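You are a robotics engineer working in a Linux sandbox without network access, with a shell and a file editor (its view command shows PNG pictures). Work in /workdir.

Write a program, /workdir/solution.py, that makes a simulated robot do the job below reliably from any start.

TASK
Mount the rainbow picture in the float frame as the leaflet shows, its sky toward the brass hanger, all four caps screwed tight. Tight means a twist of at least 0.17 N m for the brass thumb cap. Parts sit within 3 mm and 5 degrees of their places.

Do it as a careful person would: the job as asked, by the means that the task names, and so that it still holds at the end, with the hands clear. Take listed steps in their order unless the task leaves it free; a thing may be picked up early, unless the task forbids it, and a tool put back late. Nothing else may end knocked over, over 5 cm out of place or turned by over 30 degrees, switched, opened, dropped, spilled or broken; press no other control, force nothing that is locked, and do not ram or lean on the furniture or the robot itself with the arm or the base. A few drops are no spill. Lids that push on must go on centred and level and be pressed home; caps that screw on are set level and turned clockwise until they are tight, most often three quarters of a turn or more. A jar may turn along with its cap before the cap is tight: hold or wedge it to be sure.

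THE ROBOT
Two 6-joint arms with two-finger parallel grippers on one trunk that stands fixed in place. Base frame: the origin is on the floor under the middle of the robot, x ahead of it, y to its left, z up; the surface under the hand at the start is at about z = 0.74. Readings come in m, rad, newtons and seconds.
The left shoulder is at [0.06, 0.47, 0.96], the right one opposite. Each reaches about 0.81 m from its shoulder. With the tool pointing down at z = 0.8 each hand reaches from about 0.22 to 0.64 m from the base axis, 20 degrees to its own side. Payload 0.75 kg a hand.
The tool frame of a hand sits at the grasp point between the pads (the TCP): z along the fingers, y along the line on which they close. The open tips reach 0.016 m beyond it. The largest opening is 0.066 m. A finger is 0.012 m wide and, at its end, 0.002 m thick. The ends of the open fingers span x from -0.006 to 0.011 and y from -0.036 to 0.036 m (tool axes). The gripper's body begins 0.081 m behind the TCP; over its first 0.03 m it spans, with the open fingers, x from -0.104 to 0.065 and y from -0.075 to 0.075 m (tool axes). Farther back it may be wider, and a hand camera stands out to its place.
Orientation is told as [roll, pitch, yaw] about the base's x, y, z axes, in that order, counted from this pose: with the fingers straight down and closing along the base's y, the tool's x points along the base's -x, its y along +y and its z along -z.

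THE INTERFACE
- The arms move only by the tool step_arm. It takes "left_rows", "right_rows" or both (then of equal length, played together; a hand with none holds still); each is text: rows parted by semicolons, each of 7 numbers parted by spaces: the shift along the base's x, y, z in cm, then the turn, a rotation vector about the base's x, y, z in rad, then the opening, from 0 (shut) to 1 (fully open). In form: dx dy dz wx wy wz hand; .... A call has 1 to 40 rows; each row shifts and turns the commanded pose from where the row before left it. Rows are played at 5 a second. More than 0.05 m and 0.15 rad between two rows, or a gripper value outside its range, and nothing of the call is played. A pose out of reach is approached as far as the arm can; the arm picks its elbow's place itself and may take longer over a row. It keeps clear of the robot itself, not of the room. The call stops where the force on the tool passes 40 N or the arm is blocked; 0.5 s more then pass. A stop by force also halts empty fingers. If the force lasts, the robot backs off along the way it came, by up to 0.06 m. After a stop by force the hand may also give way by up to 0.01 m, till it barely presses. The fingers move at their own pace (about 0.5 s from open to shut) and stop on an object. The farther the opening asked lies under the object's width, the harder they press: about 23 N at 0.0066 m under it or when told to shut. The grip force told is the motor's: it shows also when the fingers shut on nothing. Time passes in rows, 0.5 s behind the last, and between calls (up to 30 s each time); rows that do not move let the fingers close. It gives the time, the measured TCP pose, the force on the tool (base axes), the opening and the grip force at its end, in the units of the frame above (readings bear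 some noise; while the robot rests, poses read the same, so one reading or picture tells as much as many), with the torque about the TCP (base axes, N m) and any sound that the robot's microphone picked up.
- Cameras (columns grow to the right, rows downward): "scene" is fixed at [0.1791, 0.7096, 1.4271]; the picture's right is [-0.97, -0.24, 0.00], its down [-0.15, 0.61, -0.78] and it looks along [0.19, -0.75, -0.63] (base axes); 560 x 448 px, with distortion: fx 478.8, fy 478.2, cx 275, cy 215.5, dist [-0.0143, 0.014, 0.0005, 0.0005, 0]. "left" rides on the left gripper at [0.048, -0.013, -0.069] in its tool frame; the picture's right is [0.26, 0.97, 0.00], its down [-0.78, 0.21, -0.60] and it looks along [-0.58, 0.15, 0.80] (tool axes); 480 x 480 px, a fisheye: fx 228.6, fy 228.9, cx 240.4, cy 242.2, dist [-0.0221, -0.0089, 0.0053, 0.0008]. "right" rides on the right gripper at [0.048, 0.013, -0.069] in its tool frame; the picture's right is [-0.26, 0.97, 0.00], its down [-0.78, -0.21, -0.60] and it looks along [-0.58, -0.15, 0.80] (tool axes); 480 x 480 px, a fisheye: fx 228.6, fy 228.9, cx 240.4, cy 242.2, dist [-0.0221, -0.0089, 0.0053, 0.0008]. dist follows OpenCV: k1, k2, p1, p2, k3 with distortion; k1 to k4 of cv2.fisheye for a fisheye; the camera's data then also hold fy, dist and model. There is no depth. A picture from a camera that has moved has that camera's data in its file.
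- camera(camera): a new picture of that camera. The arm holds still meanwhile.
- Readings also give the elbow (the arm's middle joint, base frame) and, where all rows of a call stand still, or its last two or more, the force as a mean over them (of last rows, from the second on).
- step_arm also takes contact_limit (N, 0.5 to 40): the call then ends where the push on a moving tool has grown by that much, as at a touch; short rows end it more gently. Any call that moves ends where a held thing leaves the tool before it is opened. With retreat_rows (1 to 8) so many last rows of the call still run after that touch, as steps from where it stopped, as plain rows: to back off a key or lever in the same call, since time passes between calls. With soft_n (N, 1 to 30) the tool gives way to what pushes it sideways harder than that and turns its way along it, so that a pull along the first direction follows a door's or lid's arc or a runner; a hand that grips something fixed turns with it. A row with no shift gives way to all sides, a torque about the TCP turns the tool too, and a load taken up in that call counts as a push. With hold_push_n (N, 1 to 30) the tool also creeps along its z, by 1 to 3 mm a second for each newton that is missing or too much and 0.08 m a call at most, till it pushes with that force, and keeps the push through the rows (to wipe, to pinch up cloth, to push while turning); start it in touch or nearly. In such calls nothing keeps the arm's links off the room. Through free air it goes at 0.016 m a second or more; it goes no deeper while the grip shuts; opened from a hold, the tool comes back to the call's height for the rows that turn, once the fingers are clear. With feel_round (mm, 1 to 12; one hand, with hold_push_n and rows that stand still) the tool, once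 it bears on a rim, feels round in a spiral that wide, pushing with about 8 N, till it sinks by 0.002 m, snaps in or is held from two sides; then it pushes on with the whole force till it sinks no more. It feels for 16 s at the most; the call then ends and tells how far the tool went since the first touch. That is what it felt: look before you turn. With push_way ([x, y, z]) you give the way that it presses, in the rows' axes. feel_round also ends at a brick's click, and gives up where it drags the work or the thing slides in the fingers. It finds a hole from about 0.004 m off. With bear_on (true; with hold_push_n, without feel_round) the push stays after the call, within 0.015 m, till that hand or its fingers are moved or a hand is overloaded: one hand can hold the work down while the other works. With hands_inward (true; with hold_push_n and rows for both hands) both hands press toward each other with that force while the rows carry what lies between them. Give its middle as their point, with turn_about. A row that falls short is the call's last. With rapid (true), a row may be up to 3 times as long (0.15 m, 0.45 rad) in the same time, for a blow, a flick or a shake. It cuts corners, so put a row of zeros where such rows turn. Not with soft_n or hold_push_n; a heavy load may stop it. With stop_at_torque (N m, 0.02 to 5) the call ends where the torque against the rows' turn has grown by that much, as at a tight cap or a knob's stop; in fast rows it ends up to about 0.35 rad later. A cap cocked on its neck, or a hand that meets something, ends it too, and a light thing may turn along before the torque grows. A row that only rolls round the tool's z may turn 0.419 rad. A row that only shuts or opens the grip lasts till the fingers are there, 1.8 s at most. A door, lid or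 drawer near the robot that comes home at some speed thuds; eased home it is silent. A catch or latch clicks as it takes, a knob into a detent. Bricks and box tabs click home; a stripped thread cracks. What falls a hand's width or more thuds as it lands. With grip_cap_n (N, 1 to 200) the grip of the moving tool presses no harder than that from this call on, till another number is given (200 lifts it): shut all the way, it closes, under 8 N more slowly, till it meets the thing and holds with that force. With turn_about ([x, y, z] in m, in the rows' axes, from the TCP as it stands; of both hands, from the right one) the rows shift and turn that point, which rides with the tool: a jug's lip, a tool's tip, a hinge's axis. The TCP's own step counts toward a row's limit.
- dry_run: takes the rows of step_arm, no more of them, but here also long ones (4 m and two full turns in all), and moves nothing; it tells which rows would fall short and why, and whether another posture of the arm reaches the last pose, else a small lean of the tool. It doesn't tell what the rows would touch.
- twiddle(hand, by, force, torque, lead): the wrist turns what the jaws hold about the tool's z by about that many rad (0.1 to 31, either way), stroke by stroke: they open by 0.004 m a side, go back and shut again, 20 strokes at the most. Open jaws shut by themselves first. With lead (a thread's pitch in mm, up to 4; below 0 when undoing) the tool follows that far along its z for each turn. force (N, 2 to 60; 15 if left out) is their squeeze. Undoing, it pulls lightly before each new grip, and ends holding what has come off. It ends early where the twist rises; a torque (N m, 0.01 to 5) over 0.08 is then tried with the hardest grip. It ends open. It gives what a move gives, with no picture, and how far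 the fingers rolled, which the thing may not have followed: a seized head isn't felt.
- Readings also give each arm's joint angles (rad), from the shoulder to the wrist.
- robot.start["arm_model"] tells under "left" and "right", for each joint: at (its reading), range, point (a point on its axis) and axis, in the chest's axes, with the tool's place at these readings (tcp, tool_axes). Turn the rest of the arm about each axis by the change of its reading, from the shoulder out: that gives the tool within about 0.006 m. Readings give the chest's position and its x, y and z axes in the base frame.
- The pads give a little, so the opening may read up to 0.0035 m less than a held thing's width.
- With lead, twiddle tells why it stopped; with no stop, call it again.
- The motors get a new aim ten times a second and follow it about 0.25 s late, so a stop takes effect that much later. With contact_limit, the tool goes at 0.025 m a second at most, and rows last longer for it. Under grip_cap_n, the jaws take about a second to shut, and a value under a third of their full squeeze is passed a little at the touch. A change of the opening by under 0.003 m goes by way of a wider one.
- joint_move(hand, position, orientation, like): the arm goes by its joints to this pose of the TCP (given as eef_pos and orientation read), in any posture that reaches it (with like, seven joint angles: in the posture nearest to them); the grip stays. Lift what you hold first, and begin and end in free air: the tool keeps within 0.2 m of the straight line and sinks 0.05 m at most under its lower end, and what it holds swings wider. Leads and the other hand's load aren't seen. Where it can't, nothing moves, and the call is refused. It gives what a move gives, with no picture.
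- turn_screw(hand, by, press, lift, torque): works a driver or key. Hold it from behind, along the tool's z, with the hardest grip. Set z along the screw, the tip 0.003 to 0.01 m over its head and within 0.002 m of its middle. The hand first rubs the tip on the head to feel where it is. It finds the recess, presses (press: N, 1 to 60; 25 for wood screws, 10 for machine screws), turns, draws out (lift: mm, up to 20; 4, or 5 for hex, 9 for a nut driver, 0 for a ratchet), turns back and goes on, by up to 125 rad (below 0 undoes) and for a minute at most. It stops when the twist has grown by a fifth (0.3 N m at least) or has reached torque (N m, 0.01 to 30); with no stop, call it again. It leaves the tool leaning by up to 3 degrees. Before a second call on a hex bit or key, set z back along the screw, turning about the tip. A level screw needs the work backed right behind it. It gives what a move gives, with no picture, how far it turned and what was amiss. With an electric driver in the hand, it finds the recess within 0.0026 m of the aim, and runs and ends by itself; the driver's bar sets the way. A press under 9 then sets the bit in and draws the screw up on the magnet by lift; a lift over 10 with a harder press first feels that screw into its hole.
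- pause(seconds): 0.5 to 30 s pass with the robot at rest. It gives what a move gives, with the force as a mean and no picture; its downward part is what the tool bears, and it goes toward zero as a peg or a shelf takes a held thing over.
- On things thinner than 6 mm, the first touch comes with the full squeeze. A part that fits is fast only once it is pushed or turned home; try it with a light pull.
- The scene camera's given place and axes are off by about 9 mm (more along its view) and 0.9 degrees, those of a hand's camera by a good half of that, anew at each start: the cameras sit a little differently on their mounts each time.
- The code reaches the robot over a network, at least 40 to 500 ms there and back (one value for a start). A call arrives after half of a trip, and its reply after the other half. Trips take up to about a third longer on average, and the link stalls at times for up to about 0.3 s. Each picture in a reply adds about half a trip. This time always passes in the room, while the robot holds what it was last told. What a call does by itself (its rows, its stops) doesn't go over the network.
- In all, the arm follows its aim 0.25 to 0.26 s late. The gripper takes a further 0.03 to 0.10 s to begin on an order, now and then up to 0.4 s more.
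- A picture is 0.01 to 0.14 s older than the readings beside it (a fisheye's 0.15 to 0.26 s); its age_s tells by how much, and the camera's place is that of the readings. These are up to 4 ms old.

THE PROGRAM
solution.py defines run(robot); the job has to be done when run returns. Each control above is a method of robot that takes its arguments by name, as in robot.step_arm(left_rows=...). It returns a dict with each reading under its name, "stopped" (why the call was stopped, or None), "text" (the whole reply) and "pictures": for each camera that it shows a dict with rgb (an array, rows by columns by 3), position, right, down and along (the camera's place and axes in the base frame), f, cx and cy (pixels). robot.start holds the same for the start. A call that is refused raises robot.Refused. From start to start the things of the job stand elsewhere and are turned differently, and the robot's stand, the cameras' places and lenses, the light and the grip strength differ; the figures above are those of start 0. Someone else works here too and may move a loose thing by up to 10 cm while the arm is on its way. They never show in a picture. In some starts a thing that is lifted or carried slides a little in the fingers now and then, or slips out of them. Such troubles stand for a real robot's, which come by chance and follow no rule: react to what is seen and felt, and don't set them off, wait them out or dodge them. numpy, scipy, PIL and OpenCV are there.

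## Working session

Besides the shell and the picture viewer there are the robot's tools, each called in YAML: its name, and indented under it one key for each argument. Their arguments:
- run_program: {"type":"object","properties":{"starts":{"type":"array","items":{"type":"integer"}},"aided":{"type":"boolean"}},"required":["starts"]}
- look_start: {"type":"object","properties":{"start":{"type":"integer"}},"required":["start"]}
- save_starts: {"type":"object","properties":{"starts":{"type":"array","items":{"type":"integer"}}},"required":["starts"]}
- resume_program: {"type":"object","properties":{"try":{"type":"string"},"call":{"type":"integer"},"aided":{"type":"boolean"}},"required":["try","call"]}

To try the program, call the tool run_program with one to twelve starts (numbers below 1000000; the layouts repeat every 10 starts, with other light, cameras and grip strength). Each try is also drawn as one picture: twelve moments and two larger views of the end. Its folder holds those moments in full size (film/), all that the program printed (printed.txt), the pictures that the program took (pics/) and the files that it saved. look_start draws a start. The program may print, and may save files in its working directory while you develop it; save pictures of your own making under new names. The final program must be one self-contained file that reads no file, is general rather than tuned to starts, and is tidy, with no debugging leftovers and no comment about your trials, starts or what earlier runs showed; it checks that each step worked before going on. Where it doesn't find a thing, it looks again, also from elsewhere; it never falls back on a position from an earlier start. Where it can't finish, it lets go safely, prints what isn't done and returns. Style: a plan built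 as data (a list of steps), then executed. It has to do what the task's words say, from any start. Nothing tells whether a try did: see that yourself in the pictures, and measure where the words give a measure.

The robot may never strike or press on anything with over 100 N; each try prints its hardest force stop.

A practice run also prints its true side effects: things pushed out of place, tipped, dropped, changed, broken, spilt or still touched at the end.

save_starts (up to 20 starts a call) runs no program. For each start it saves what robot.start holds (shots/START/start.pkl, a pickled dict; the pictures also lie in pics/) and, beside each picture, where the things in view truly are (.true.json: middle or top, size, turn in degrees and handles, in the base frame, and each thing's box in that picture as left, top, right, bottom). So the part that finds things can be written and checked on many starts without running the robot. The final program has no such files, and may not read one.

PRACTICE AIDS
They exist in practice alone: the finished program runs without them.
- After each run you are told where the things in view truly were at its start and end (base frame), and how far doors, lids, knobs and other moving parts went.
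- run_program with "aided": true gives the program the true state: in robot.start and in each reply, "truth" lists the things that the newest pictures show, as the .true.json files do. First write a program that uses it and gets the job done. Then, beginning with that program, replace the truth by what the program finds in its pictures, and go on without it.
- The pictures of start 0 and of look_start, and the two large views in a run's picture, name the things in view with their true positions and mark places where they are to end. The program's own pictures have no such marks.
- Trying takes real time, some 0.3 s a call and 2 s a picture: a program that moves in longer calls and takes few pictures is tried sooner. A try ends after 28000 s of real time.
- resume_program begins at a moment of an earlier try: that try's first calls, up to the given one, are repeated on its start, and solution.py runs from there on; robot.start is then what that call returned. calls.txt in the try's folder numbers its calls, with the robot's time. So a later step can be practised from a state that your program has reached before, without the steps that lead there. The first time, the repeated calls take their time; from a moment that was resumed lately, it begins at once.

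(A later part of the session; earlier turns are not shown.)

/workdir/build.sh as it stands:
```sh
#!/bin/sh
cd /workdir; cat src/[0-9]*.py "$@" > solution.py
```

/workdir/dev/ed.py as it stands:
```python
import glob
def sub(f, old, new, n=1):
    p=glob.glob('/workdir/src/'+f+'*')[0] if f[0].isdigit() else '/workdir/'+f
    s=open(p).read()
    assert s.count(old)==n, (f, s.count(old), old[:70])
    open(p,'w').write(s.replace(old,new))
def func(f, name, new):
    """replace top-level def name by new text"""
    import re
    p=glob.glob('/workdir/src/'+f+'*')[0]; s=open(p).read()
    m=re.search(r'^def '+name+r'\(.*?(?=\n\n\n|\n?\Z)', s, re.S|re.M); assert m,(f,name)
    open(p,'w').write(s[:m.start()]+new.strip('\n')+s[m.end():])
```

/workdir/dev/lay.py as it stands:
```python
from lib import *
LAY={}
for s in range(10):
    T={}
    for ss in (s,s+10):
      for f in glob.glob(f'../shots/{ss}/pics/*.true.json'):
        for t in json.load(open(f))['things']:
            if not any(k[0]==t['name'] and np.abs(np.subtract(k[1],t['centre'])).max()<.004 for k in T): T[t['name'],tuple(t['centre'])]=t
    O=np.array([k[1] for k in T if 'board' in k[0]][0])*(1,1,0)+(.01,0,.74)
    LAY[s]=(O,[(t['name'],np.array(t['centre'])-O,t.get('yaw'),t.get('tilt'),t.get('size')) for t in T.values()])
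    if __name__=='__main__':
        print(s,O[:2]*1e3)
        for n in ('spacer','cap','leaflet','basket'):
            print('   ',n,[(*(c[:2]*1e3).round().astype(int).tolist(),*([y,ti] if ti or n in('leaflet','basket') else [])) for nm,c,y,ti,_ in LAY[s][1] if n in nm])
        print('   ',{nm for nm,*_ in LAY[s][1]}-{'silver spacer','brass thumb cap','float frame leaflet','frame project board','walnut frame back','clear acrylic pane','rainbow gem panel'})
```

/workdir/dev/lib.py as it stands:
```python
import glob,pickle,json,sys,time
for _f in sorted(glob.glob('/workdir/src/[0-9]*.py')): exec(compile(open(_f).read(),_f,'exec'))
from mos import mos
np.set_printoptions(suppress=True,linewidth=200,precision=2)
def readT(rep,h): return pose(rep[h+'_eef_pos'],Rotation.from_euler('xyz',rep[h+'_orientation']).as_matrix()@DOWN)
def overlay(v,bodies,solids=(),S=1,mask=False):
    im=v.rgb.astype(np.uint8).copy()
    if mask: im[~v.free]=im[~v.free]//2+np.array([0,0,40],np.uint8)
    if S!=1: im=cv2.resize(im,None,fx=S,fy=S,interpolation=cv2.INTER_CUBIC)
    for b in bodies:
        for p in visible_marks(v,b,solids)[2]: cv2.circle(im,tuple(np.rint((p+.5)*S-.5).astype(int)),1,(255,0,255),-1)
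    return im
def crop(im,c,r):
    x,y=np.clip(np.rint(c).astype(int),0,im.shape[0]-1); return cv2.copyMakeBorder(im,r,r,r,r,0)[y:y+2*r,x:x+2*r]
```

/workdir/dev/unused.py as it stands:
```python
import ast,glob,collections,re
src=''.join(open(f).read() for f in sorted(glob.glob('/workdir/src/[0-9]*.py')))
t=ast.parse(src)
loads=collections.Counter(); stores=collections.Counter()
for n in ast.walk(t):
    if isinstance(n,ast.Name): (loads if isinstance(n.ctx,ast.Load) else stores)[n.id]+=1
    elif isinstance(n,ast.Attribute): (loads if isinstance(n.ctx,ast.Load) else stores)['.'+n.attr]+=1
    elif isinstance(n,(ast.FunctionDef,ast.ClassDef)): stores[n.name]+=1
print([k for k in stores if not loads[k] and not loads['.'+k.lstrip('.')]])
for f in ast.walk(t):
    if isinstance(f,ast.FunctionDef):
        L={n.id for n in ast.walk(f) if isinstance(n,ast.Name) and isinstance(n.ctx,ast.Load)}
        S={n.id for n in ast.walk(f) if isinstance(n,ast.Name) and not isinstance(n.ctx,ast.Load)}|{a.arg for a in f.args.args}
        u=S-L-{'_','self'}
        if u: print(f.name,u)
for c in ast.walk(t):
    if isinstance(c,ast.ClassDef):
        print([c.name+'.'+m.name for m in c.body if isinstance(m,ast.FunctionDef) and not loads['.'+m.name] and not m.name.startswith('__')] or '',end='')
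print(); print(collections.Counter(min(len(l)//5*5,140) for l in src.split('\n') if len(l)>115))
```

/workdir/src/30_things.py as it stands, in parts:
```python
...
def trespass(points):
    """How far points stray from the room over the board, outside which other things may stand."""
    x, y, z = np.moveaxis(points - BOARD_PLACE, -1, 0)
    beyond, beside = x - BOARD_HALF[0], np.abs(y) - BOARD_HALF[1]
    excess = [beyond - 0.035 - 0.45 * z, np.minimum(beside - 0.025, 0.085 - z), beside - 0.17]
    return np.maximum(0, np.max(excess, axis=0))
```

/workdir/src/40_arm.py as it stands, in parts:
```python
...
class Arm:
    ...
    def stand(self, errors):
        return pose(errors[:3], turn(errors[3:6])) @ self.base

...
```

```bash
cd /workdir/dev && python - <<'EOF'
from ed import *
sub('30','np.minimum(beside - 0.025, 0.085 - z)','6 * np.minimum(beside - 0.029, 0.08 - z)')
sub('30','''"""How far points stray from the room over the board, outside which other things may stand."""''','''"""How badly points stray from the room over the board, outside which other things may stand."""''')
EOF
cd ..; ./build.sh; cd dev; (OMP_NUM_THREADS=1 timeout 570 python oracle.py 5 8 0 6 > mc1.txt 2>&1 &  OMP_NUM_THREADS=1 timeout 570 python oracle.py 1 2 7 9 > mc2.txt 2>&1; wait); cat mc1.txt mc2.txt | grep -v 'A cap\|survey\|mounted' | sed 's/\[0. 0. 1.\]//; s/  */ /g' | awk '/layout/ || /sim/ || ($0 ~ /cost [1-9]/) || /While/ || /Not/'
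```

```text
layout 5
 spacer [189 237] left cost 1.01 lean -28 (28.0, 0.17) (28.0, 0.24) [60 85 57] 
 spacer [128 422] L left cost 1.69 lean -56 (34.0, 0.12) (56.0, 0.19) [-60 -85 57] 
 sim 1489 cpu 122
layout 8
 spacer [-36 421] L left cost 1.59 lean -56 (34.0, 0.46) (56.0, 0.14) [-60 -85 57] 
 cap [166 -94] right cost 2.16 lean -34 (34.0, 0.09) (34.0, 0.21) [-135 60 16] 
 sim 1588 cpu 131
layout 0
 cap [176 67] left cost 1.63 lean -34 (34.0, 0.08) (34.0, 0.28) [-135 60 16] 
 cap [ 232 -304] right cost 2.90 lean -11 (11.0, 0.25) (11.0, 0.32) [ 60 -85 59] 
 sim 1477 cpu 131
layout 6
 spacer [170 381] L left cost 2.91 lean -51 (39.0, 0.24) (51.0, 0.24) [60 85 57] 
 spacer [170 250] L left cost 1.25 lean -51 (39.0, 0.26) (51.0, 0.25) [-60 -85 57] 
 sim 1394 cpu 127
layout 1
 sim 1463 cpu 140
layout 2
 cap [ 122 -415] L right cost 3.00 lean 118 (33.0, 0.44) (33.0, 0.22) [-135 150 20] 
 cap [-135 150] L left cost 1.10 lean -45 (40.0, 0.24) (45.0, 0.27) [60 85 59] 
 cap [ 23 -434] right cost 3.76 lean -11 (11.0, 0.45) (11.0, 0.62) [-60 -85 59] 
 sim 1436 cpu 178
layout 7
 spacer [119 393] left cost 2.12 lean -45 (45.0, 0.46) (45.0, 0.1) [ 60 -85 57] 
 sim 1413 cpu 125
```

```bash
cd /workdir && sed -n 60,230p src/20_fit.py
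```

```text
        return cv2.remap(self.rgb, pixels.astype(np.float32), None, cv2.INTER_LINEAR)

    def grain(self):
        return grain(self.rgb, 0.03)

    def shows(self, pixels):
        at = np.clip(np.rint(pixels), 0, np.array(self.free.shape[::-1]) - 1).astype(int)
        return self.free[at[..., 1], at[..., 0]]

    def cover(self, corners, margin):
        """Marks what the convex solid with these corners hides."""
        share = np.linspace(0, 1, 5)[:, None, None, None]
        points = (corners[:, None] * share + corners[None] * (1 - share)).reshape(-1, 3)
        points = points[unit(points - self.place) @ self.T[:3, 2] > 0]
        if len(points) < 3:
            return
        outline = cv2.convexHull(np.rint(self.project(points)).astype(np.int32))
        mask = np.zeros(self.free.shape, np.uint8)
        cv2.fillConvexPoly(mask, outline, 1)
        cv2.polylines(mask, [outline], True, 1, 2 * margin)
        self.free = self.free & (mask == 0)


def marks(points, along, outward, tint=LIGHT, kind=STEP, weight=1.0):
    """Edge samples, one a row. Inside a STEP edge, or on a RIDGE, the colour has more of the tint."""
    count = len(points)
    columns = [np.broadcast_to(c, (count, 3)) for c in (points, along, outward, tint)]
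    return np.hstack(columns + [np.full((count, 1), kind), np.full((count, 1), weight)])


def line_marks(a, b, outward, spacing, **style):
    a, b = np.asarray(a, float), np.asarray(b, float)
    count = max(2, int(np.linalg.norm(b - a) / spacing))
    return marks(a + (b - a) * ((np.arange(count) + 0.5) / count)[:, None], unit(b - a), outward, **style)


def ring_marks(centre, radius, count, **style):
    angles = np.arange(count) * 2 * np.pi / count
    outward = np.column_stack([np.cos(angles), np.sin(angles), np.zeros(count)])
    return marks(np.asarray(centre) + radius * outward, np.cross(Z, outward), outward, **style)


def carry_marks(T, rows):
    return np.hstack([carry(T, rows[:, :3]), rows[:, 3:6] @ T[:3, :3].T, rows[:, 6:9] @ T[:3, :3].T, rows[:, 9:]])


def find_edges(view, pixels, normals, tints, kinds, reach):
    """For each sample, the offsets (pixels) and strengths (0 to 1) of the three best edges across it."""
    steps = np.arange(-reach - 4, reach + 4.01, 0.5)
    raw = view.colours(pixels[:, None] + normals[:, None] * steps[:, None])
    answers = []
    for colours in (np.log(raw + 12.0), raw):
        slope = ndimage.gaussian_filter1d(colours, 1.7, axis=1, order=1)
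        crest = ndimage.gaussian_filter1d(colours, 3.2, axis=1, order=2)
        answers.append(np.choose(kinds[:, None], [-6.0 * np.einsum("nsc,nc->ns", slope, tints),
                                                  -24.0 * np.einsum("nsc,nc->ns", crest, tints),
                                                  3.0 * np.linalg.norm(slope, axis=2)]))
    contrast, answer = answers
    before, here, after = answer[:, :-2], answer[:, 1:-1], answer[:, 2:]
    peaks = (here > before) & (here >= after) & (here > 0) & (np.abs(steps[1:-1]) <= reach)
    strength = np.where(peaks, np.maximum(contrast[:, 1:-1], 0), 0)
    offsets = steps[1:-1] + 0.25 * (before - after) / np.minimum(before - 2 * here + after, -1e-6)
    best = np.argsort(-strength, axis=1)[:, :3]
    strength, offsets = np.take_along_axis(strength, best, 1), np.take_along_axis(offsets, best, 1)
    strength = strength ** 2 / (strength ** 2 + 0.12 ** 2) * np.sqrt(strength / (strength[:, :1] + 1e-9))
    return np.where(strength > 0, offsets, 0), strength


def visible_marks(view, body, solids):
    """The body's edge samples that this view can show, with their places, pixels and pixel normals."""
    rows = body.marks(carry(inverse(body.T), view.place))
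    points = carry(body.T, rows[:, :3])
    pixels = view.project(points)
    keep = view.shows(pixels)
    for solid in solids:
        if solid is not body:
            keep &= ~solid.hides(view.place, points)
    rows, points, pixels = rows[keep], points[keep], pixels[keep]
    along, outward = (view.project(points + 1e-4 * rows[:, k:k + 3] @ body.T[:3, :3].T) - pixels for k in (3, 6))
    normals = unit(along[:, ::-1] * (1, -1))
    normals *= np.where((normals * outward).sum(1) < 0, -1, 1)[:, None]
    return rows, points, pixels, normals


class Fit:
    """Moves views and bodies, each within its slack, till the bodies' edges lie on those in the pictures."""

    def __init__(self, views, bodies, solids=(), reaches=(10, 5, 3), guesses=0):
        self.views, self.bodies, self.solids = views, bodies, solids
        movers = [m for m in (*views, *bodies) if m.slack.shape[1]]
        ends = np.cumsum([0] + [m.slack.shape[1] for m in movers])
        self.span = {m: slice(a, b) for m, a, b in zip(movers, ends, ends[1:])}
        self.state = np.zeros(ends[-1])
        self.information = np.eye(ends[-1])
        self.counts = {}
        origins = [m.T for m in movers]
        for reach in reaches:
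            if not self.measure(reach):
                break
            self.solve(reach, guesses if reach == reaches[0] else 0)
            for mover, origin in zip(movers, origins):
                mover.T = nudged(origin, mover.slack @ self.state[self.span[mover]])

    def measure(self, reach):
        blocks, self.owners = [], []
        for view, body in itertools.product(self.views, self.bodies):
            rows, points, pixels, normals = visible_marks(view, body, self.solids)
            if not len(rows):
                continue
            pull = np.stack([((view.project(points + 1e-5 * e) - pixels) * normals).sum(1) for e in (X, Y, Z)], 1) * 1e5
            slopes = np.zeros((len(rows), len(self.state)))
            for mover, sign in ((body, 1), (view, -1)):
                if mover in self.span:
                    twist = np.cross(points - mover.place, pull)
                    slopes[:, self.span[mover]] = sign * np.hstack([pull, twist]) @ mover.slack
            found = find_edges(view, pixels, normals, rows[:, 9:12], rows[:, 12].astype(int), reach)
            blocks.append((slopes, *found, rows[:, 13]))
            self.owners.append((view, body, len(rows)))
        if blocks:
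            self.slopes, self.offsets, self.strengths, self.weights = map(np.concatenate, zip(*blocks))
        return bool(blocks)

    def match(self, step, blur):
        misses = self.offsets - (self.slopes @ step)[:, None]
        return self.strengths * np.exp(-0.5 * (misses / blur) ** 2)

    def merit(self, step, blur):
        agreement = np.log1p(self.match(step, blur).sum(1) / 0.15)
        return 0.25 * self.weights @ agreement - 0.5 * np.sum((self.state + step) ** 2)

    def settle(self, step, blurs):
        for blur in blurs:
            match = self.match(step, blur)
            shares = match / (match.sum(1, keepdims=True) + 0.15) * (0.25 * self.weights / blur ** 2)[:, None]
            information = self.slopes.T @ (self.slopes * shares.sum(1)[:, None]) + np.eye(len(step))
            step = np.linalg.solve(information, self.slopes.T @ (shares * self.offsets).sum(1) - self.state)
        return self.merit(step, blurs[-1]), step, information

    def solve(self, reach, guesses):
        blurs = np.geomspace(reach / 2.5, max(0.6, reach / 9), 9)
        tries = [self.settle(np.zeros(len(self.state)), blurs)]
        if guesses:
            steps = np.random.default_rng(0).normal(size=(guesses, len(self.state)))
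            steps = sorted(steps, key=lambda step: -self.merit(step, blurs[4]))[:max(3, guesses // 25)]
            tries += [self.settle(step, blurs[3:]) for step in steps]
        _, step, self.information = max(tries, key=lambda t: t[0])
        agreement = self.match(step, 1.0).max(1)
        self.state = self.state + step
        pieces = np.split(agreement, np.cumsum([count for *_, count in self.owners])[:-1])
        self.counts = {(view, body): (piece.sum(), count) for (view, body, count), piece in zip(self.owners, pieces)}

    def tally(self, thing):
        """How many edge samples of this body or view were found, and how many were looked for."""
        return np.sum([(0, 0)] + [count for pair, count in self.counts.items() if thing in pair], axis=0)

    def support(self, thing):
        found, sought = self.tally(thing)
        return found / (sought + 3)

    def spread(self, mover):
        """The covariance of the mover's pose after the fit."""
        span = self.span[mover]
        return mover.slack @ np.linalg.inv(self.information)[span, span] @ mover.slack.T
```

```bash
cd /workdir && ./build.sh; python dev/unused.py; awk 'length>120' solution.py; wc solution.py
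```

```text
['_']
hides {'eye'}
bore {'end'}
marks {'eye'}

Counter({115: 16, 120: 4})
 2034 11475 92326 solution.py
```

run_program:
  starts: [200,201,202,203,204,205,206,207,208,209,214,218]

```text
start 200: the program ran to its end; ended at 1607 s after 740 calls; force stops 0; side effects: none; picture: runs/019_start200/film.png
truly, at the start (base frame, m): rainbow gem panel middle [0.335, 0.215, 0.776], turned -90.0 degrees; clear acrylic pane middle [0.335, -0.325, 0.775], turned -90.0 degrees; silver spacer middle [0.365, 0.343, 0.758], turned 45.0 degrees; silver spacer middle [0.578, 0.137, 0.749], turned -42.0 degrees; silver spacer middle [0.329, 0.323, 0.758], turned -176.0 degrees; silver spacer middle [0.502, 0.24, 0.758], turned -171.0 degrees; brass thumb cap middle [0.638, -0.359, 0.748], turned -149.0 degrees; brass thumb cap middle [0.582, 0.012, 0.748], turned -77.0 degrees; brass thumb cap middle [0.518, -0.214, 0.756], turned 131.0 degrees; brass thumb cap middle [0.51, -0.349, 0.756], turned 122.0 degrees; walnut frame back middle [0.417, -0.055, 0.774], turned -90.0 degrees; frame project board middle [0.395, -0.055, 0.756], turned -90.0 degrees; pink t-shirt middle [0.564, 0.485, 0.776], its own corners (two of the hem, then the upper outer ends) [[0.557, 0.549, 0.745], [0.544, 0.517, 0.746], [0.583, 0.407, 0.745], [0.532, 0.563, 0.746]], the middle of its top edge [0.596, 0.544, 0.777], 20% lying open; white washing basket middle [0.665, 0.49, 0.77], turned -90.0 degrees; float frame leaflet middle [0.74, -0.06, 0.873], turned -90.0 degrees
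truly, at the end (base frame, m): rainbow gem panel middle [0.402, -0.055, 0.766], turned -92.0 degrees; clear acrylic pane middle [0.401, -0.054, 0.787], turned -92.0 degrees; silver spacer middle [0.338, -0.137, 0.776], turned -48.0 degrees; silver spacer middle [0.465, 0.029, 0.776], turned -137.0 degrees; silver spacer middle [0.344, 0.034, 0.776], turned -173.0 degrees; brass thumb cap middle [0.338, -0.137, 0.796], turned 24.0 degrees; brass thumb cap middle [0.465, 0.029, 0.796], turned -138.0 degrees; brass thumb cap middle [0.458, -0.141, 0.796], turned 110.0 degrees; brass thumb cap middle [0.345, 0.033, 0.796], turned 100.0 degrees; pink t-shirt middle [0.564, 0.485, 0.776], its own corners (two of the hem, then the upper outer ends) [[0.557, 0.549, 0.745], [0.544, 0.517, 0.746], [0.583, 0.407, 0.745], [0.532, 0.563, 0.746]], the middle of its top edge [0.596, 0.544, 0.777], 20% lying open; walnut frame back middle [0.413, -0.054, 0.774], turned -92.0 degrees; white washing basket middle [0.665, 0.49, 0.77], turned -90.0 degrees; frame project board middle [0.395, -0.055, 0.756], turned -90.0 degrees
The picture is mounted.

start 201: the program ran to its end; ended at 1530 s after 686 calls; force stops 0; side effects: none; picture: runs/019_start201/film.png
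truly, at the start (base frame, m): rainbow gem panel middle [0.385, 0.165, 0.776], turned -90.0 degrees; clear acrylic pane middle [0.385, -0.375, 0.775], turned -90.0 degrees; silver spacer middle [0.531, 0.279, 0.758], turned 69.0 degrees; silver spacer middle [0.294, 0.132, 0.758], turned 33.0 degrees; silver spacer middle [0.441, 0.039, 0.758], turned 43.0 degrees; silver spacer middle [0.583, 0.108, 0.758], turned 76.0 degrees; brass thumb cap middle [0.295, -0.068, 0.756], turned -75.0 degrees; brass thumb cap middle [0.619, -0.219, 0.748], turned -103.0 degrees; brass thumb cap middle [0.532, -0.27, 0.756], turned -45.0 degrees; brass thumb cap middle [0.492, -0.372, 0.756], turned -10.0 degrees; walnut frame back middle [0.467, -0.105, 0.774], turned -90.0 degrees; frame project board middle [0.445, -0.105, 0.756], turned -90.0 degrees
truly, at the end (base frame, m): rainbow gem panel middle [0.444, -0.109, 0.766], turned -92.0 degrees; clear acrylic pane middle [0.445, -0.108, 0.787], turned -92.0 degrees; silver spacer middle [0.387, -0.021, 0.776], turned 66.0 degrees; silver spacer middle [0.382, -0.192, 0.776], turned 119.0 degrees; silver spacer middle [0.502, -0.194, 0.776], turned -96.0 degrees; silver spacer middle [0.507, -0.024, 0.776], turned 115.0 degrees; brass thumb cap middle [0.502, -0.194, 0.796], turned -100.0 degrees; brass thumb cap middle [0.507, -0.025, 0.796], turned -106.0 degrees; brass thumb cap middle [0.382, -0.191, 0.796], turned -76.0 degrees; brass thumb cap middle [0.387, -0.021, 0.796], turned -29.0 degrees; pink t-shirt middle [0.614, 0.435, 0.776], its own corners (two of the hem, then the upper outer ends) [[0.607, 0.499, 0.745], [0.594, 0.467, 0.746], [0.633, 0.357, 0.745], [0.582, 0.513, 0.746]], the middle of its top edge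 [0.646, 0.494, 0.777], 20% lying open; walnut frame back middle [0.456, -0.108, 0.774], turned -92.0 degrees; frame project board middle [0.446, -0.104, 0.756], turned -90.0 degrees; white washing basket middle [0.715, 0.44, 0.77], turned -90.0 degrees
The picture is mounted.

start 202: the program ran to its end; ended at 1522 s after 707 calls; force stops 0; side effects: none; picture: runs/019_start202/film.png
truly, at the start (base frame, m): rainbow gem panel middle [0.335, 0.215, 0.776], turned -90.0 degrees; clear acrylic pane middle [0.335, -0.325, 0.775], turned -90.0 degrees; silver spacer middle [0.573, 0.183, 0.749], turned 45.0 degrees; silver spacer middle [0.272, 0.084, 0.758], turned -119.0 degrees; silver spacer middle [0.425, 0.23, 0.758], turned 121.0 degrees; silver spacer middle [0.262, -0.105, 0.758], turned -35.0 degrees; brass thumb cap middle [0.543, -0.261, 0.756], turned -19.0 degrees; brass thumb cap middle [0.527, -0.47, 0.752], turned -178.0 degrees; brass thumb cap middle [0.264, -0.179, 0.756], turned 9.0 degrees; brass thumb cap middle [0.429, -0.489, 0.748], turned 33.0 degrees; walnut frame back middle [0.417, -0.055, 0.774], turned -90.0 degrees; frame project board middle [0.395, -0.055, 0.756], turned -90.0 degrees
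truly, at the end (base frame, m): rainbow gem panel middle [0.396, -0.053, 0.766], turned -90.0 degrees; clear acrylic pane middle [0.396, -0.055, 0.787], turned -90.0 degrees; silver spacer middle [0.457, 0.03, 0.776], turned -45.0 degrees; silver spacer middle [0.455, -0.14, 0.776], turned -26.0 degrees; silver spacer middle [0.336, 0.03, 0.776], turned 120.0 degrees; silver spacer middle [0.335, -0.14, 0.776], turned -35.0 degrees; brass thumb cap middle [0.455, -0.14, 0.796], turned -80.0 degrees; brass thumb cap middle [0.456, 0.03, 0.796], turned -151.0 degrees; brass thumb cap middle [0.336, 0.031, 0.796], turned -10.0 degrees; brass thumb cap middle [0.335, -0.139, 0.796], turned -81.0 degrees; pink t-shirt middle [0.564, 0.485, 0.776], its own corners (two of the hem, then the upper outer ends) [[0.557, 0.549, 0.745], [0.544, 0.517, 0.746], [0.583, 0.407, 0.745], [0.532, 0.563, 0.746]], the middle of its top edge [0.596, 0.544, 0.777], 20% lying open; walnut frame back middle [0.408, -0.055, 0.774], turned -90.0 degrees; frame project board middle [0.395, -0.055, 0.756], turned -90.0 degrees; white washing basket middle [0.665, 0.49, 0.77], turned -90.0 degrees
While trying to screw on the top left cap: a cap did not stay where it was put.
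The picture is mounted.

start 203: the program ran to its end; ended at 1378 s after 730 calls; force stops 0; side effects: none; picture: runs/019_start203/film.png
truly, at the start (base frame, m): rainbow gem panel middle [0.385, 0.115, 0.776], turned -90.0 degrees; clear acrylic pane middle [0.385, -0.425, 0.775], turned -90.0 degrees; silver spacer middle [0.315, -0.019, 0.758], turned -101.0 degrees; silver spacer middle [0.626, 0.073, 0.749], turned 128.0 degrees; silver spacer middle [0.324, -0.102, 0.758], turned -130.0 degrees; silver spacer middle [0.288, 0.072, 0.758], turned 83.0 degrees; brass thumb cap middle [0.502, -0.31, 0.756], turned -79.0 degrees; brass thumb cap middle [0.618, -0.274, 0.748], turned -167.0 degrees; brass thumb cap middle [0.501, -0.368, 0.756], turned 4.0 degrees; brass thumb cap middle [0.456, -0.3, 0.756], turned 6.0 degrees; walnut frame back middle [0.467, -0.155, 0.774], turned -90.0 degrees; frame project board middle [0.445, -0.155, 0.756], turned -90.0 degrees
truly, at the end (base frame, m): rainbow gem panel middle [0.443, -0.163, 0.766], turned -90.0 degrees; clear acrylic pane middle [0.444, -0.163, 0.787], turned -90.0 degrees; silver spacer middle [0.504, -0.248, 0.776], turned -102.0 degrees; silver spacer middle [0.383, -0.077, 0.776], turned 57.0 degrees; silver spacer middle [0.383, -0.248, 0.776], turned -131.0 degrees; silver spacer middle [0.503, -0.078, 0.776], turned 2.0 degrees; brass thumb cap middle [0.503, -0.248, 0.796], turned -139.0 degrees; brass thumb cap middle [0.503, -0.078, 0.796], turned 147.0 degrees; brass thumb cap middle [0.383, -0.248, 0.796], turned -6.0 degrees; brass thumb cap middle [0.383, -0.078, 0.796], turned -92.0 degrees; walnut frame back middle [0.455, -0.163, 0.774], turned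 -90.0 degrees; pink t-shirt middle [0.614, 0.385, 0.776], its own corners (two of the hem, then the upper outer ends) [[0.607, 0.449, 0.745], [0.594, 0.417, 0.746], [0.633, 0.307, 0.745], [0.582, 0.463, 0.746]], the middle of its top edge [0.646, 0.444, 0.777], 20% lying open; frame project board middle [0.446, -0.154, 0.756], turned -90.0 degrees; white washing basket middle [0.715, 0.39, 0.77], turned -90.0 degrees
While trying to screw on the top right cap: a cap was no longer in its place.
The picture is mounted.

start 204: the program ran to its end; ended at 1787 s after 857 calls; force stops 0; side effects: none; picture: runs/019_start204/film.png
truly, at the start (base frame, m): rainbow gem panel middle [0.435, 0.165, 0.776], turned -90.0 degrees; clear acrylic pane middle [0.435, -0.375, 0.775], turned -90.0 degrees; silver spacer middle [0.675, 0.216, 0.748], turned -79.0 degrees; silver spacer middle [0.636, 0.101, 0.758], turned 81.0 degrees; silver spacer middle [0.691, -0.169, 0.748], turned -89.0 degrees; silver spacer middle [0.349, 0.193, 0.758], turned -8.0 degrees; brass thumb cap middle [0.616, -0.382, 0.756], turned -53.0 degrees; brass thumb cap middle [0.362, -0.13, 0.756], turned 175.0 degrees; brass thumb cap middle [0.53, -0.436, 0.756], turned 124.0 degrees; brass thumb cap middle [0.614, -0.435, 0.756], turned -131.0 degrees; walnut frame back middle [0.517, -0.105, 0.774], turned -90.0 degrees; frame project board middle [0.495, -0.105, 0.756], turned -90.0 degrees
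truly, at the end (base frame, m): rainbow gem panel middle [0.5, -0.108, 0.766], turned -92.0 degrees; clear acrylic pane middle [0.499, -0.108, 0.787], turned -91.0 degrees; silver spacer middle [0.557, -0.194, 0.776], turned -127.0 degrees; silver spacer middle [0.561, -0.025, 0.776], turned 92.0 degrees; silver spacer middle [0.437, -0.192, 0.776], turned 86.0 degrees; silver spacer middle [0.441, -0.021, 0.776], turned 80.0 degrees; brass thumb cap middle [0.561, -0.025, 0.796], turned 23.0 degrees; brass thumb cap middle [0.557, -0.195, 0.796], turned -83.0 degrees; brass thumb cap middle [0.437, -0.192, 0.796], turned 99.0 degrees; brass thumb cap middle [0.441, -0.022, 0.796], turned -74.0 degrees; pink t-shirt middle [0.664, 0.435, 0.776], its own corners (two of the hem, then the upper outer ends) [[0.657, 0.499, 0.745], [0.644, 0.467, 0.746], [0.683, 0.357, 0.745], [0.632, 0.513, 0.746]], the middle of its top edge [0.696, 0.494, 0.777], 20% lying open; walnut frame back middle [0.511, -0.108, 0.774], turned -91.0 degrees; frame project board middle [0.496, -0.104, 0.756], turned -90.0 degrees
While trying to make room for the picture: a spacer was no longer in its place.
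The picture is mounted.

start 205: the program ran to its end; ended at 1487 s after 641 calls; force stops 0; side effects: none; picture: runs/019_start205/film.png
truly, at the start (base frame, m): rainbow gem panel middle [0.385, 0.215, 0.776], turned -90.0 degrees; clear acrylic pane middle [0.385, -0.325, 0.775], turned -90.0 degrees; silver spacer middle [0.644, 0.182, 0.749], turned 124.0 degrees; silver spacer middle [0.603, 0.305, 0.758], turned 30.0 degrees; silver spacer middle [0.387, 0.33, 0.758], turned 49.0 degrees; brass thumb cap middle [0.292, -0.253, 0.756], turned 24.0 degrees; brass thumb cap middle [0.515, -0.382, 0.756], turned 157.0 degrees; brass thumb cap middle [0.446, -0.447, 0.756], turned -162.0 degrees; brass thumb cap middle [0.512, -0.201, 0.756], turned -17.0 degrees; walnut frame back middle [0.467, -0.055, 0.774], turned -90.0 degrees; frame project board middle [0.445, -0.055, 0.756], turned -90.0 degrees
truly, at the end (base frame, m): rainbow gem panel middle [0.455, -0.056, 0.766], turned -91.0 degrees; clear acrylic pane middle [0.455, -0.056, 0.787], turned -91.0 degrees; silver spacer middle [0.393, -0.14, 0.776], turned -63.0 degrees; silver spacer middle [0.516, 0.028, 0.776], turned 42.0 degrees; silver spacer middle [0.396, 0.03, 0.776], turned -69.0 degrees; silver spacer middle [0.512, -0.142, 0.776], turned -11.0 degrees; brass thumb cap middle [0.513, -0.143, 0.796], turned 0.0 degrees; brass thumb cap middle [0.516, 0.027, 0.796], turned -45.0 degrees; brass thumb cap middle [0.396, 0.03, 0.796], turned -54.0 degrees; brass thumb cap middle [0.393, -0.14, 0.796], turned -109.0 degrees; pink t-shirt middle [0.614, 0.485, 0.776], its own corners (two of the hem, then the upper outer ends) [[0.607, 0.549, 0.745], [0.594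, 0.517, 0.746], [0.632, 0.407, 0.745], [0.582, 0.563, 0.746]], the middle of its top edge [0.646, 0.545, 0.777], 20% lying open; walnut frame back middle [0.466, -0.057, 0.774], turned -91.0 degrees; frame project board middle [0.446, -0.055, 0.756], turned -90.0 degrees
The picture is mounted.

start 206: the program ran to its end; ended at 1478 s after 721 calls; force stops 0; side effects: none; picture: runs/019_start206/film.png
truly, at the start (base frame, m): rainbow gem panel middle [0.335, 0.215, 0.776], turned -90.0 degrees; clear acrylic pane middle [0.335, -0.325, 0.775], turned -90.0 degrees; silver spacer middle [0.276, 0.043, 0.758], turned 91.0 degrees; silver spacer middle [0.576, 0.326, 0.748], turned -93.0 degrees; silver spacer middle [0.576, 0.195, 0.748], turned -87.0 degrees; silver spacer middle [0.437, 0.129, 0.758], turned -66.0 degrees; brass thumb cap middle [0.273, -0.078, 0.756], turned -7.0 degrees; brass thumb cap middle [0.309, -0.205, 0.756], turned -14.0 degrees; brass thumb cap middle [0.549, -0.265, 0.756], turned -123.0 degrees; brass thumb cap middle [0.464, -0.312, 0.756], turned 170.0 degrees; walnut frame back middle [0.417, -0.055, 0.774], turned -90.0 degrees; frame project board middle [0.395, -0.055, 0.756], turned -90.0 degrees; float frame leaflet middle [0.726, -0.167, 0.873], turned -83.0 degrees
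truly, at the end (base frame, m): rainbow gem panel middle [0.402, -0.058, 0.766], turned -92.0 degrees; clear acrylic pane middle [0.401, -0.057, 0.787], turned -92.0 degrees; silver spacer middle [0.458, -0.145, 0.776], turned 89.0 degrees; silver spacer middle [0.338, -0.141, 0.776], turned 26.0 degrees; silver spacer middle [0.465, 0.025, 0.776], turned -35.0 degrees; silver spacer middle [0.345, 0.029, 0.776], turned -68.0 degrees; brass thumb cap middle [0.465, 0.025, 0.796], turned -40.0 degrees; brass thumb cap middle [0.338, -0.14, 0.796], turned -59.0 degrees; brass thumb cap middle [0.345, 0.03, 0.796], turned 161.0 degrees; brass thumb cap middle [0.458, -0.145, 0.796], turned 146.0 degrees; pink t-shirt middle [0.564, 0.485, 0.776], its own corners (two of the hem, then the upper outer ends) [[0.557, 0.549, 0.745], [0.544, 0.517, 0.746], [0.583, 0.407, 0.745], [0.532, 0.563, 0.746]], the middle of its top edge [0.596, 0.544, 0.777], 20% lying open; walnut frame back middle [0.414, -0.058, 0.774], turned -92.0 degrees; frame project board middle [0.396, -0.055, 0.756], turned -90.0 degrees; white washing basket middle [0.665, 0.49, 0.77], turned -90.0 degrees
The picture is mounted.

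start 207: the program ran to its end; ended at 1370 s after 655 calls; force stops 0; side effects: none; picture: runs/019_start207/film.png
truly, at the start (base frame, m): rainbow gem panel middle [0.335, 0.215, 0.776], turned -90.0 degrees; clear acrylic pane middle [0.335, -0.325, 0.775], turned -90.0 degrees; silver spacer middle [0.524, 0.338, 0.758], turned -41.0 degrees; silver spacer middle [0.518, 0.209, 0.758], turned -108.0 degrees; silver spacer middle [0.57, 0.257, 0.749], turned -122.0 degrees; silver spacer middle [0.438, 0.288, 0.758], turned 146.0 degrees; brass thumb cap middle [0.486, -0.199, 0.756], turned 100.0 degrees; brass thumb cap middle [0.439, -0.328, 0.756], turned -86.0 degrees; brass thumb cap middle [0.457, -0.45, 0.756], turned 121.0 degrees; brass thumb cap middle [0.538, -0.315, 0.756], turned -156.0 degrees; walnut frame back middle [0.417, -0.055, 0.774], turned -90.0 degrees; frame project board middle [0.395, -0.055, 0.756], turned -90.0 degrees
truly, at the end (base frame, m): rainbow gem panel middle [0.403, -0.051, 0.766], turned -93.0 degrees; clear acrylic pane middle [0.404, -0.052, 0.787], turned -93.0 degrees; silver spacer middle [0.348, 0.036, 0.776], turned -114.0 degrees; silver spacer middle [0.339, -0.134, 0.776], turned -62.0 degrees; silver spacer middle [0.468, 0.031, 0.776], turned 176.0 degrees; silver spacer middle [0.46, -0.14, 0.776], turned -7.0 degrees; brass thumb cap middle [0.348, 0.036, 0.796], turned -3.0 degrees; brass thumb cap middle [0.34, -0.134, 0.796], turned -104.0 degrees; brass thumb cap middle [0.46, -0.139, 0.796], turned 20.0 degrees; brass thumb cap middle [0.468, 0.031, 0.796], turned -46.0 degrees; pink t-shirt middle [0.564, 0.485, 0.776], its own corners (two of the hem, then the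 upper outer ends) [[0.557, 0.549, 0.745], [0.544, 0.517, 0.746], [0.583, 0.407, 0.745], [0.532, 0.563, 0.746]], the middle of its top edge [0.596, 0.544, 0.777], 20% lying open; walnut frame back middle [0.416, -0.052, 0.774], turned -93.0 degrees; frame project board middle [0.395, -0.055, 0.756], turned -90.0 degrees; white washing basket middle [0.665, 0.49, 0.77], turned -90.0 degrees
The picture is mounted.

start 208: the program ran to its end; ended at 1711 s after 764 calls; force stops 0; side effects: none; picture: runs/019_start208/film.png
truly, at the start (base frame, m): rainbow gem panel middle [0.435, 0.215, 0.776], turned -90.0 degrees; clear acrylic pane middle [0.435, -0.325, 0.775], turned -90.0 degrees; silver spacer middle [0.536, 0.315, 0.758], turned -100.0 degrees; silver spacer middle [0.594, 0.103, 0.758], turned -102.0 degrees; silver spacer middle [0.468, 0.366, 0.748], turned 0.0 degrees; silver spacer middle [0.355, -0.008, 0.758], turned 126.0 degrees; brass thumb cap middle [0.532, -0.199, 0.756], turned 146.0 degrees; brass thumb cap middle [0.547, -0.274, 0.756], turned -117.0 degrees; brass thumb cap middle [0.538, -0.345, 0.756], turned 18.0 degrees; brass thumb cap middle [0.671, -0.149, 0.748], turned 100.0 degrees; walnut frame back middle [0.517, -0.055, 0.774], turned -90.0 degrees; frame project board middle [0.495, -0.055, 0.756], turned -90.0 degrees
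truly, at the end (base frame, m): rainbow gem panel middle [0.501, -0.057, 0.766], turned -92.0 degrees; clear acrylic pane middle [0.501, -0.058, 0.787], turned -92.0 degrees; silver spacer middle [0.443, 0.029, 0.776], turned -34.0 degrees; silver spacer middle [0.563, 0.025, 0.776], turned -128.0 degrees; silver spacer middle [0.439, -0.142, 0.776], turned 116.0 degrees; silver spacer middle [0.559, -0.145, 0.776], turned 173.0 degrees; brass thumb cap middle [0.444, 0.028, 0.796], turned 105.0 degrees; brass thumb cap middle [0.559, -0.145, 0.796], turned -81.0 degrees; brass thumb cap middle [0.439, -0.142, 0.796], turned -1.0 degrees; brass thumb cap middle [0.564, 0.025, 0.796], turned 19.0 degrees; pink t-shirt middle [0.664, 0.485, 0.776], its own corners (two of the hem, then the upper outer ends) [[0.657, 0.549, 0.745], [0.644, 0.517, 0.746], [0.683, 0.407, 0.745], [0.632, 0.563, 0.746]], the middle of its top edge [0.696, 0.544, 0.777], 20% lying open; walnut frame back middle [0.514, -0.058, 0.774], turned -92.0 degrees; frame project board middle [0.496, -0.055, 0.756], turned -90.0 degrees
The picture is mounted.

start 209: the program ran to its end; ended at 1511 s after 739 calls; force stops 0; side effects: none; picture: runs/019_start209/film.png
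truly, at the start (base frame, m): rainbow gem panel middle [0.335, 0.215, 0.776], turned -90.0 degrees; clear acrylic pane middle [0.335, -0.325, 0.775], turned -90.0 degrees; silver spacer middle [0.546, 0.13, 0.758], turned 84.0 degrees; silver spacer middle [0.488, 0.195, 0.758], turned -134.0 degrees; silver spacer middle [0.579, 0.284, 0.748], turned 92.0 degrees; silver spacer middle [0.393, 0.102, 0.758], turned -61.0 degrees; brass thumb cap middle [0.277, -0.137, 0.756], turned -129.0 degrees; brass thumb cap middle [0.264, -0.067, 0.756], turned -21.0 degrees; brass thumb cap middle [0.286, -0.184, 0.756], turned -66.0 degrees; brass thumb cap middle [0.379, -0.445, 0.756], turned -34.0 degrees; walnut frame back middle [0.417, -0.055, 0.774], turned -90.0 degrees; frame project board middle [0.395, -0.055, 0.756], turned -90.0 degrees; float frame leaflet middle [0.726, -0.117, 0.873], turned -95.0 degrees
truly, at the end (base frame, m): rainbow gem panel middle [0.4, -0.058, 0.766], turned -92.0 degrees; clear acrylic pane middle [0.401, -0.059, 0.787], turned -92.0 degrees; silver spacer middle [0.464, 0.024, 0.776], turned 59.0 degrees; silver spacer middle [0.344, 0.028, 0.776], turned -136.0 degrees; silver spacer middle [0.339, -0.142, 0.776], turned -109.0 degrees; brass thumb cap middle [0.338, -0.142, 0.796], turned 36.0 degrees; brass thumb cap middle [0.464, 0.024, 0.796], turned 18.0 degrees; brass thumb cap middle [0.458, -0.146, 0.796], turned -90.0 degrees; brass thumb cap middle [0.344, 0.028, 0.796], turned -127.0 degrees; pink t-shirt middle [0.564, 0.485, 0.776], its own corners (two of the hem, then the upper outer ends) [[0.557, 0.549, 0.745], [0.544, 0.517, 0.746], [0.583, 0.407, 0.745], [0.532, 0.563, 0.746]], the middle of its top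 edge [0.596, 0.544, 0.777], 20% lying open; walnut frame back middle [0.413, -0.06, 0.774], turned -92.0 degrees; frame project board middle [0.396, -0.056, 0.756], turned -90.0 degrees; white washing basket middle [0.665, 0.49, 0.77], turned -90.0 degrees
While trying to put on the top right spacer: a spacer was no longer in its place.
While trying to screw on the bottom left cap: the right arm was held up or lost its load.
While trying to screw on the bottom right cap: the right arm was held up or lost its load.
The picture is mounted.

start 214: the program ran to its end; ended at 1439 s after 721 calls; force stops 0; side effects: none; picture: runs/019_start214/film.png
truly, at the start (base frame, m): rainbow gem panel middle [0.435, 0.165, 0.776], turned -90.0 degrees; clear acrylic pane middle [0.435, -0.375, 0.775], turned -90.0 degrees; silver spacer middle [0.675, 0.217, 0.748], turned -79.0 degrees; silver spacer middle [0.636, 0.101, 0.758], turned 81.0 degrees; silver spacer middle [0.691, -0.169, 0.748], turned -89.0 degrees; silver spacer middle [0.349, 0.193, 0.758], turned -8.0 degrees; brass thumb cap middle [0.616, -0.382, 0.756], turned -53.0 degrees; brass thumb cap middle [0.362, -0.13, 0.756], turned 175.0 degrees; brass thumb cap middle [0.53, -0.436, 0.756], turned 124.0 degrees; brass thumb cap middle [0.614, -0.435, 0.756], turned -131.0 degrees; walnut frame back middle [0.517, -0.105, 0.774], turned -90.0 degrees; frame project board middle [0.495, -0.105, 0.756], turned -90.0 degrees
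truly, at the end (base frame, m): rainbow gem panel middle [0.501, -0.108, 0.766], turned -90.0 degrees; clear acrylic pane middle [0.501, -0.108, 0.787], turned -89.0 degrees; silver spacer middle [0.561, -0.022, 0.776], turned 3.0 degrees; silver spacer middle [0.441, -0.022, 0.776], turned 3.0 degrees; silver spacer middle [0.442, -0.192, 0.776], turned 116.0 degrees; silver spacer middle [0.561, -0.191, 0.776], turned -108.0 degrees; brass thumb cap middle [0.561, -0.022, 0.796], turned 49.0 degrees; brass thumb cap middle [0.562, -0.192, 0.796], turned -69.0 degrees; brass thumb cap middle [0.442, -0.193, 0.796], turned 99.0 degrees; brass thumb cap middle [0.441, -0.023, 0.796], turned -69.0 degrees; pink t-shirt middle [0.664, 0.435, 0.776], its own corners (two of the hem, then the upper outer ends) [[0.657, 0.499, 0.745], [0.644, 0.467, 0.746], [0.682, 0.357, 0.745], [0.632, 0.513, 0.746]], the middle of its top edge [0.696, 0.495, 0.777], 20% lying open; walnut frame back middle [0.513, -0.107, 0.774], turned -90.0 degrees; frame project board middle [0.496, -0.104, 0.756], turned -90.0 degrees
The picture is mounted.

start 218: the program ran to its end; ended at 1599 s after 792 calls; force stops 0; side effects: none; picture: runs/019_start218/film.png
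truly, at the start (base frame, m): rainbow gem panel middle [0.435, 0.215, 0.776], turned -90.0 degrees; clear acrylic pane middle [0.435, -0.325, 0.775], turned -90.0 degrees; silver spacer middle [0.536, 0.315, 0.758], turned -100.0 degrees; silver spacer middle [0.594, 0.103, 0.758], turned -102.0 degrees; silver spacer middle [0.468, 0.366, 0.748], turned 0.0 degrees; silver spacer middle [0.355, -0.008, 0.758], turned 126.0 degrees; brass thumb cap middle [0.532, -0.199, 0.756], turned 146.0 degrees; brass thumb cap middle [0.547, -0.274, 0.756], turned -117.0 degrees; brass thumb cap middle [0.538, -0.345, 0.756], turned 18.0 degrees; brass thumb cap middle [0.671, -0.149, 0.748], turned 100.0 degrees; walnut frame back middle [0.517, -0.055, 0.774], turned -90.0 degrees; frame project board middle [0.495, -0.055, 0.756], turned -90.0 degrees
truly, at the end (base frame, m): rainbow gem panel middle [0.499, -0.055, 0.766], turned -93.0 degrees; clear acrylic pane middle [0.5, -0.056, 0.787], turned -93.0 degrees; silver spacer middle [0.444, 0.032, 0.776], turned -32.0 degrees; silver spacer middle [0.563, 0.026, 0.776], turned -116.0 degrees; silver spacer middle [0.436, -0.138, 0.776], turned 116.0 degrees; silver spacer middle [0.555, -0.143, 0.776], turned 173.0 degrees; brass thumb cap middle [0.555, -0.144, 0.796], turned 64.0 degrees; brass thumb cap middle [0.563, 0.026, 0.796], turned 173.0 degrees; brass thumb cap middle [0.436, -0.138, 0.796], turned -3.0 degrees; brass thumb cap middle [0.444, 0.032, 0.796], turned 87.0 degrees; pink t-shirt middle [0.664, 0.485, 0.776], its own corners (two of the hem, then the upper outer ends) [[0.657, 0.549, 0.745], [0.644, 0.517, 0.746], [0.683, 0.407, 0.745], [0.632, 0.563, 0.746]], the middle of its top edge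 [0.696, 0.544, 0.777], 20% lying open; walnut frame back middle [0.512, -0.057, 0.774], turned -93.0 degrees; frame project board middle [0.496, -0.055, 0.756], turned -90.0 degrees
While trying to make room for the pane: a cap was no longer in its place.
The picture is mounted.
```

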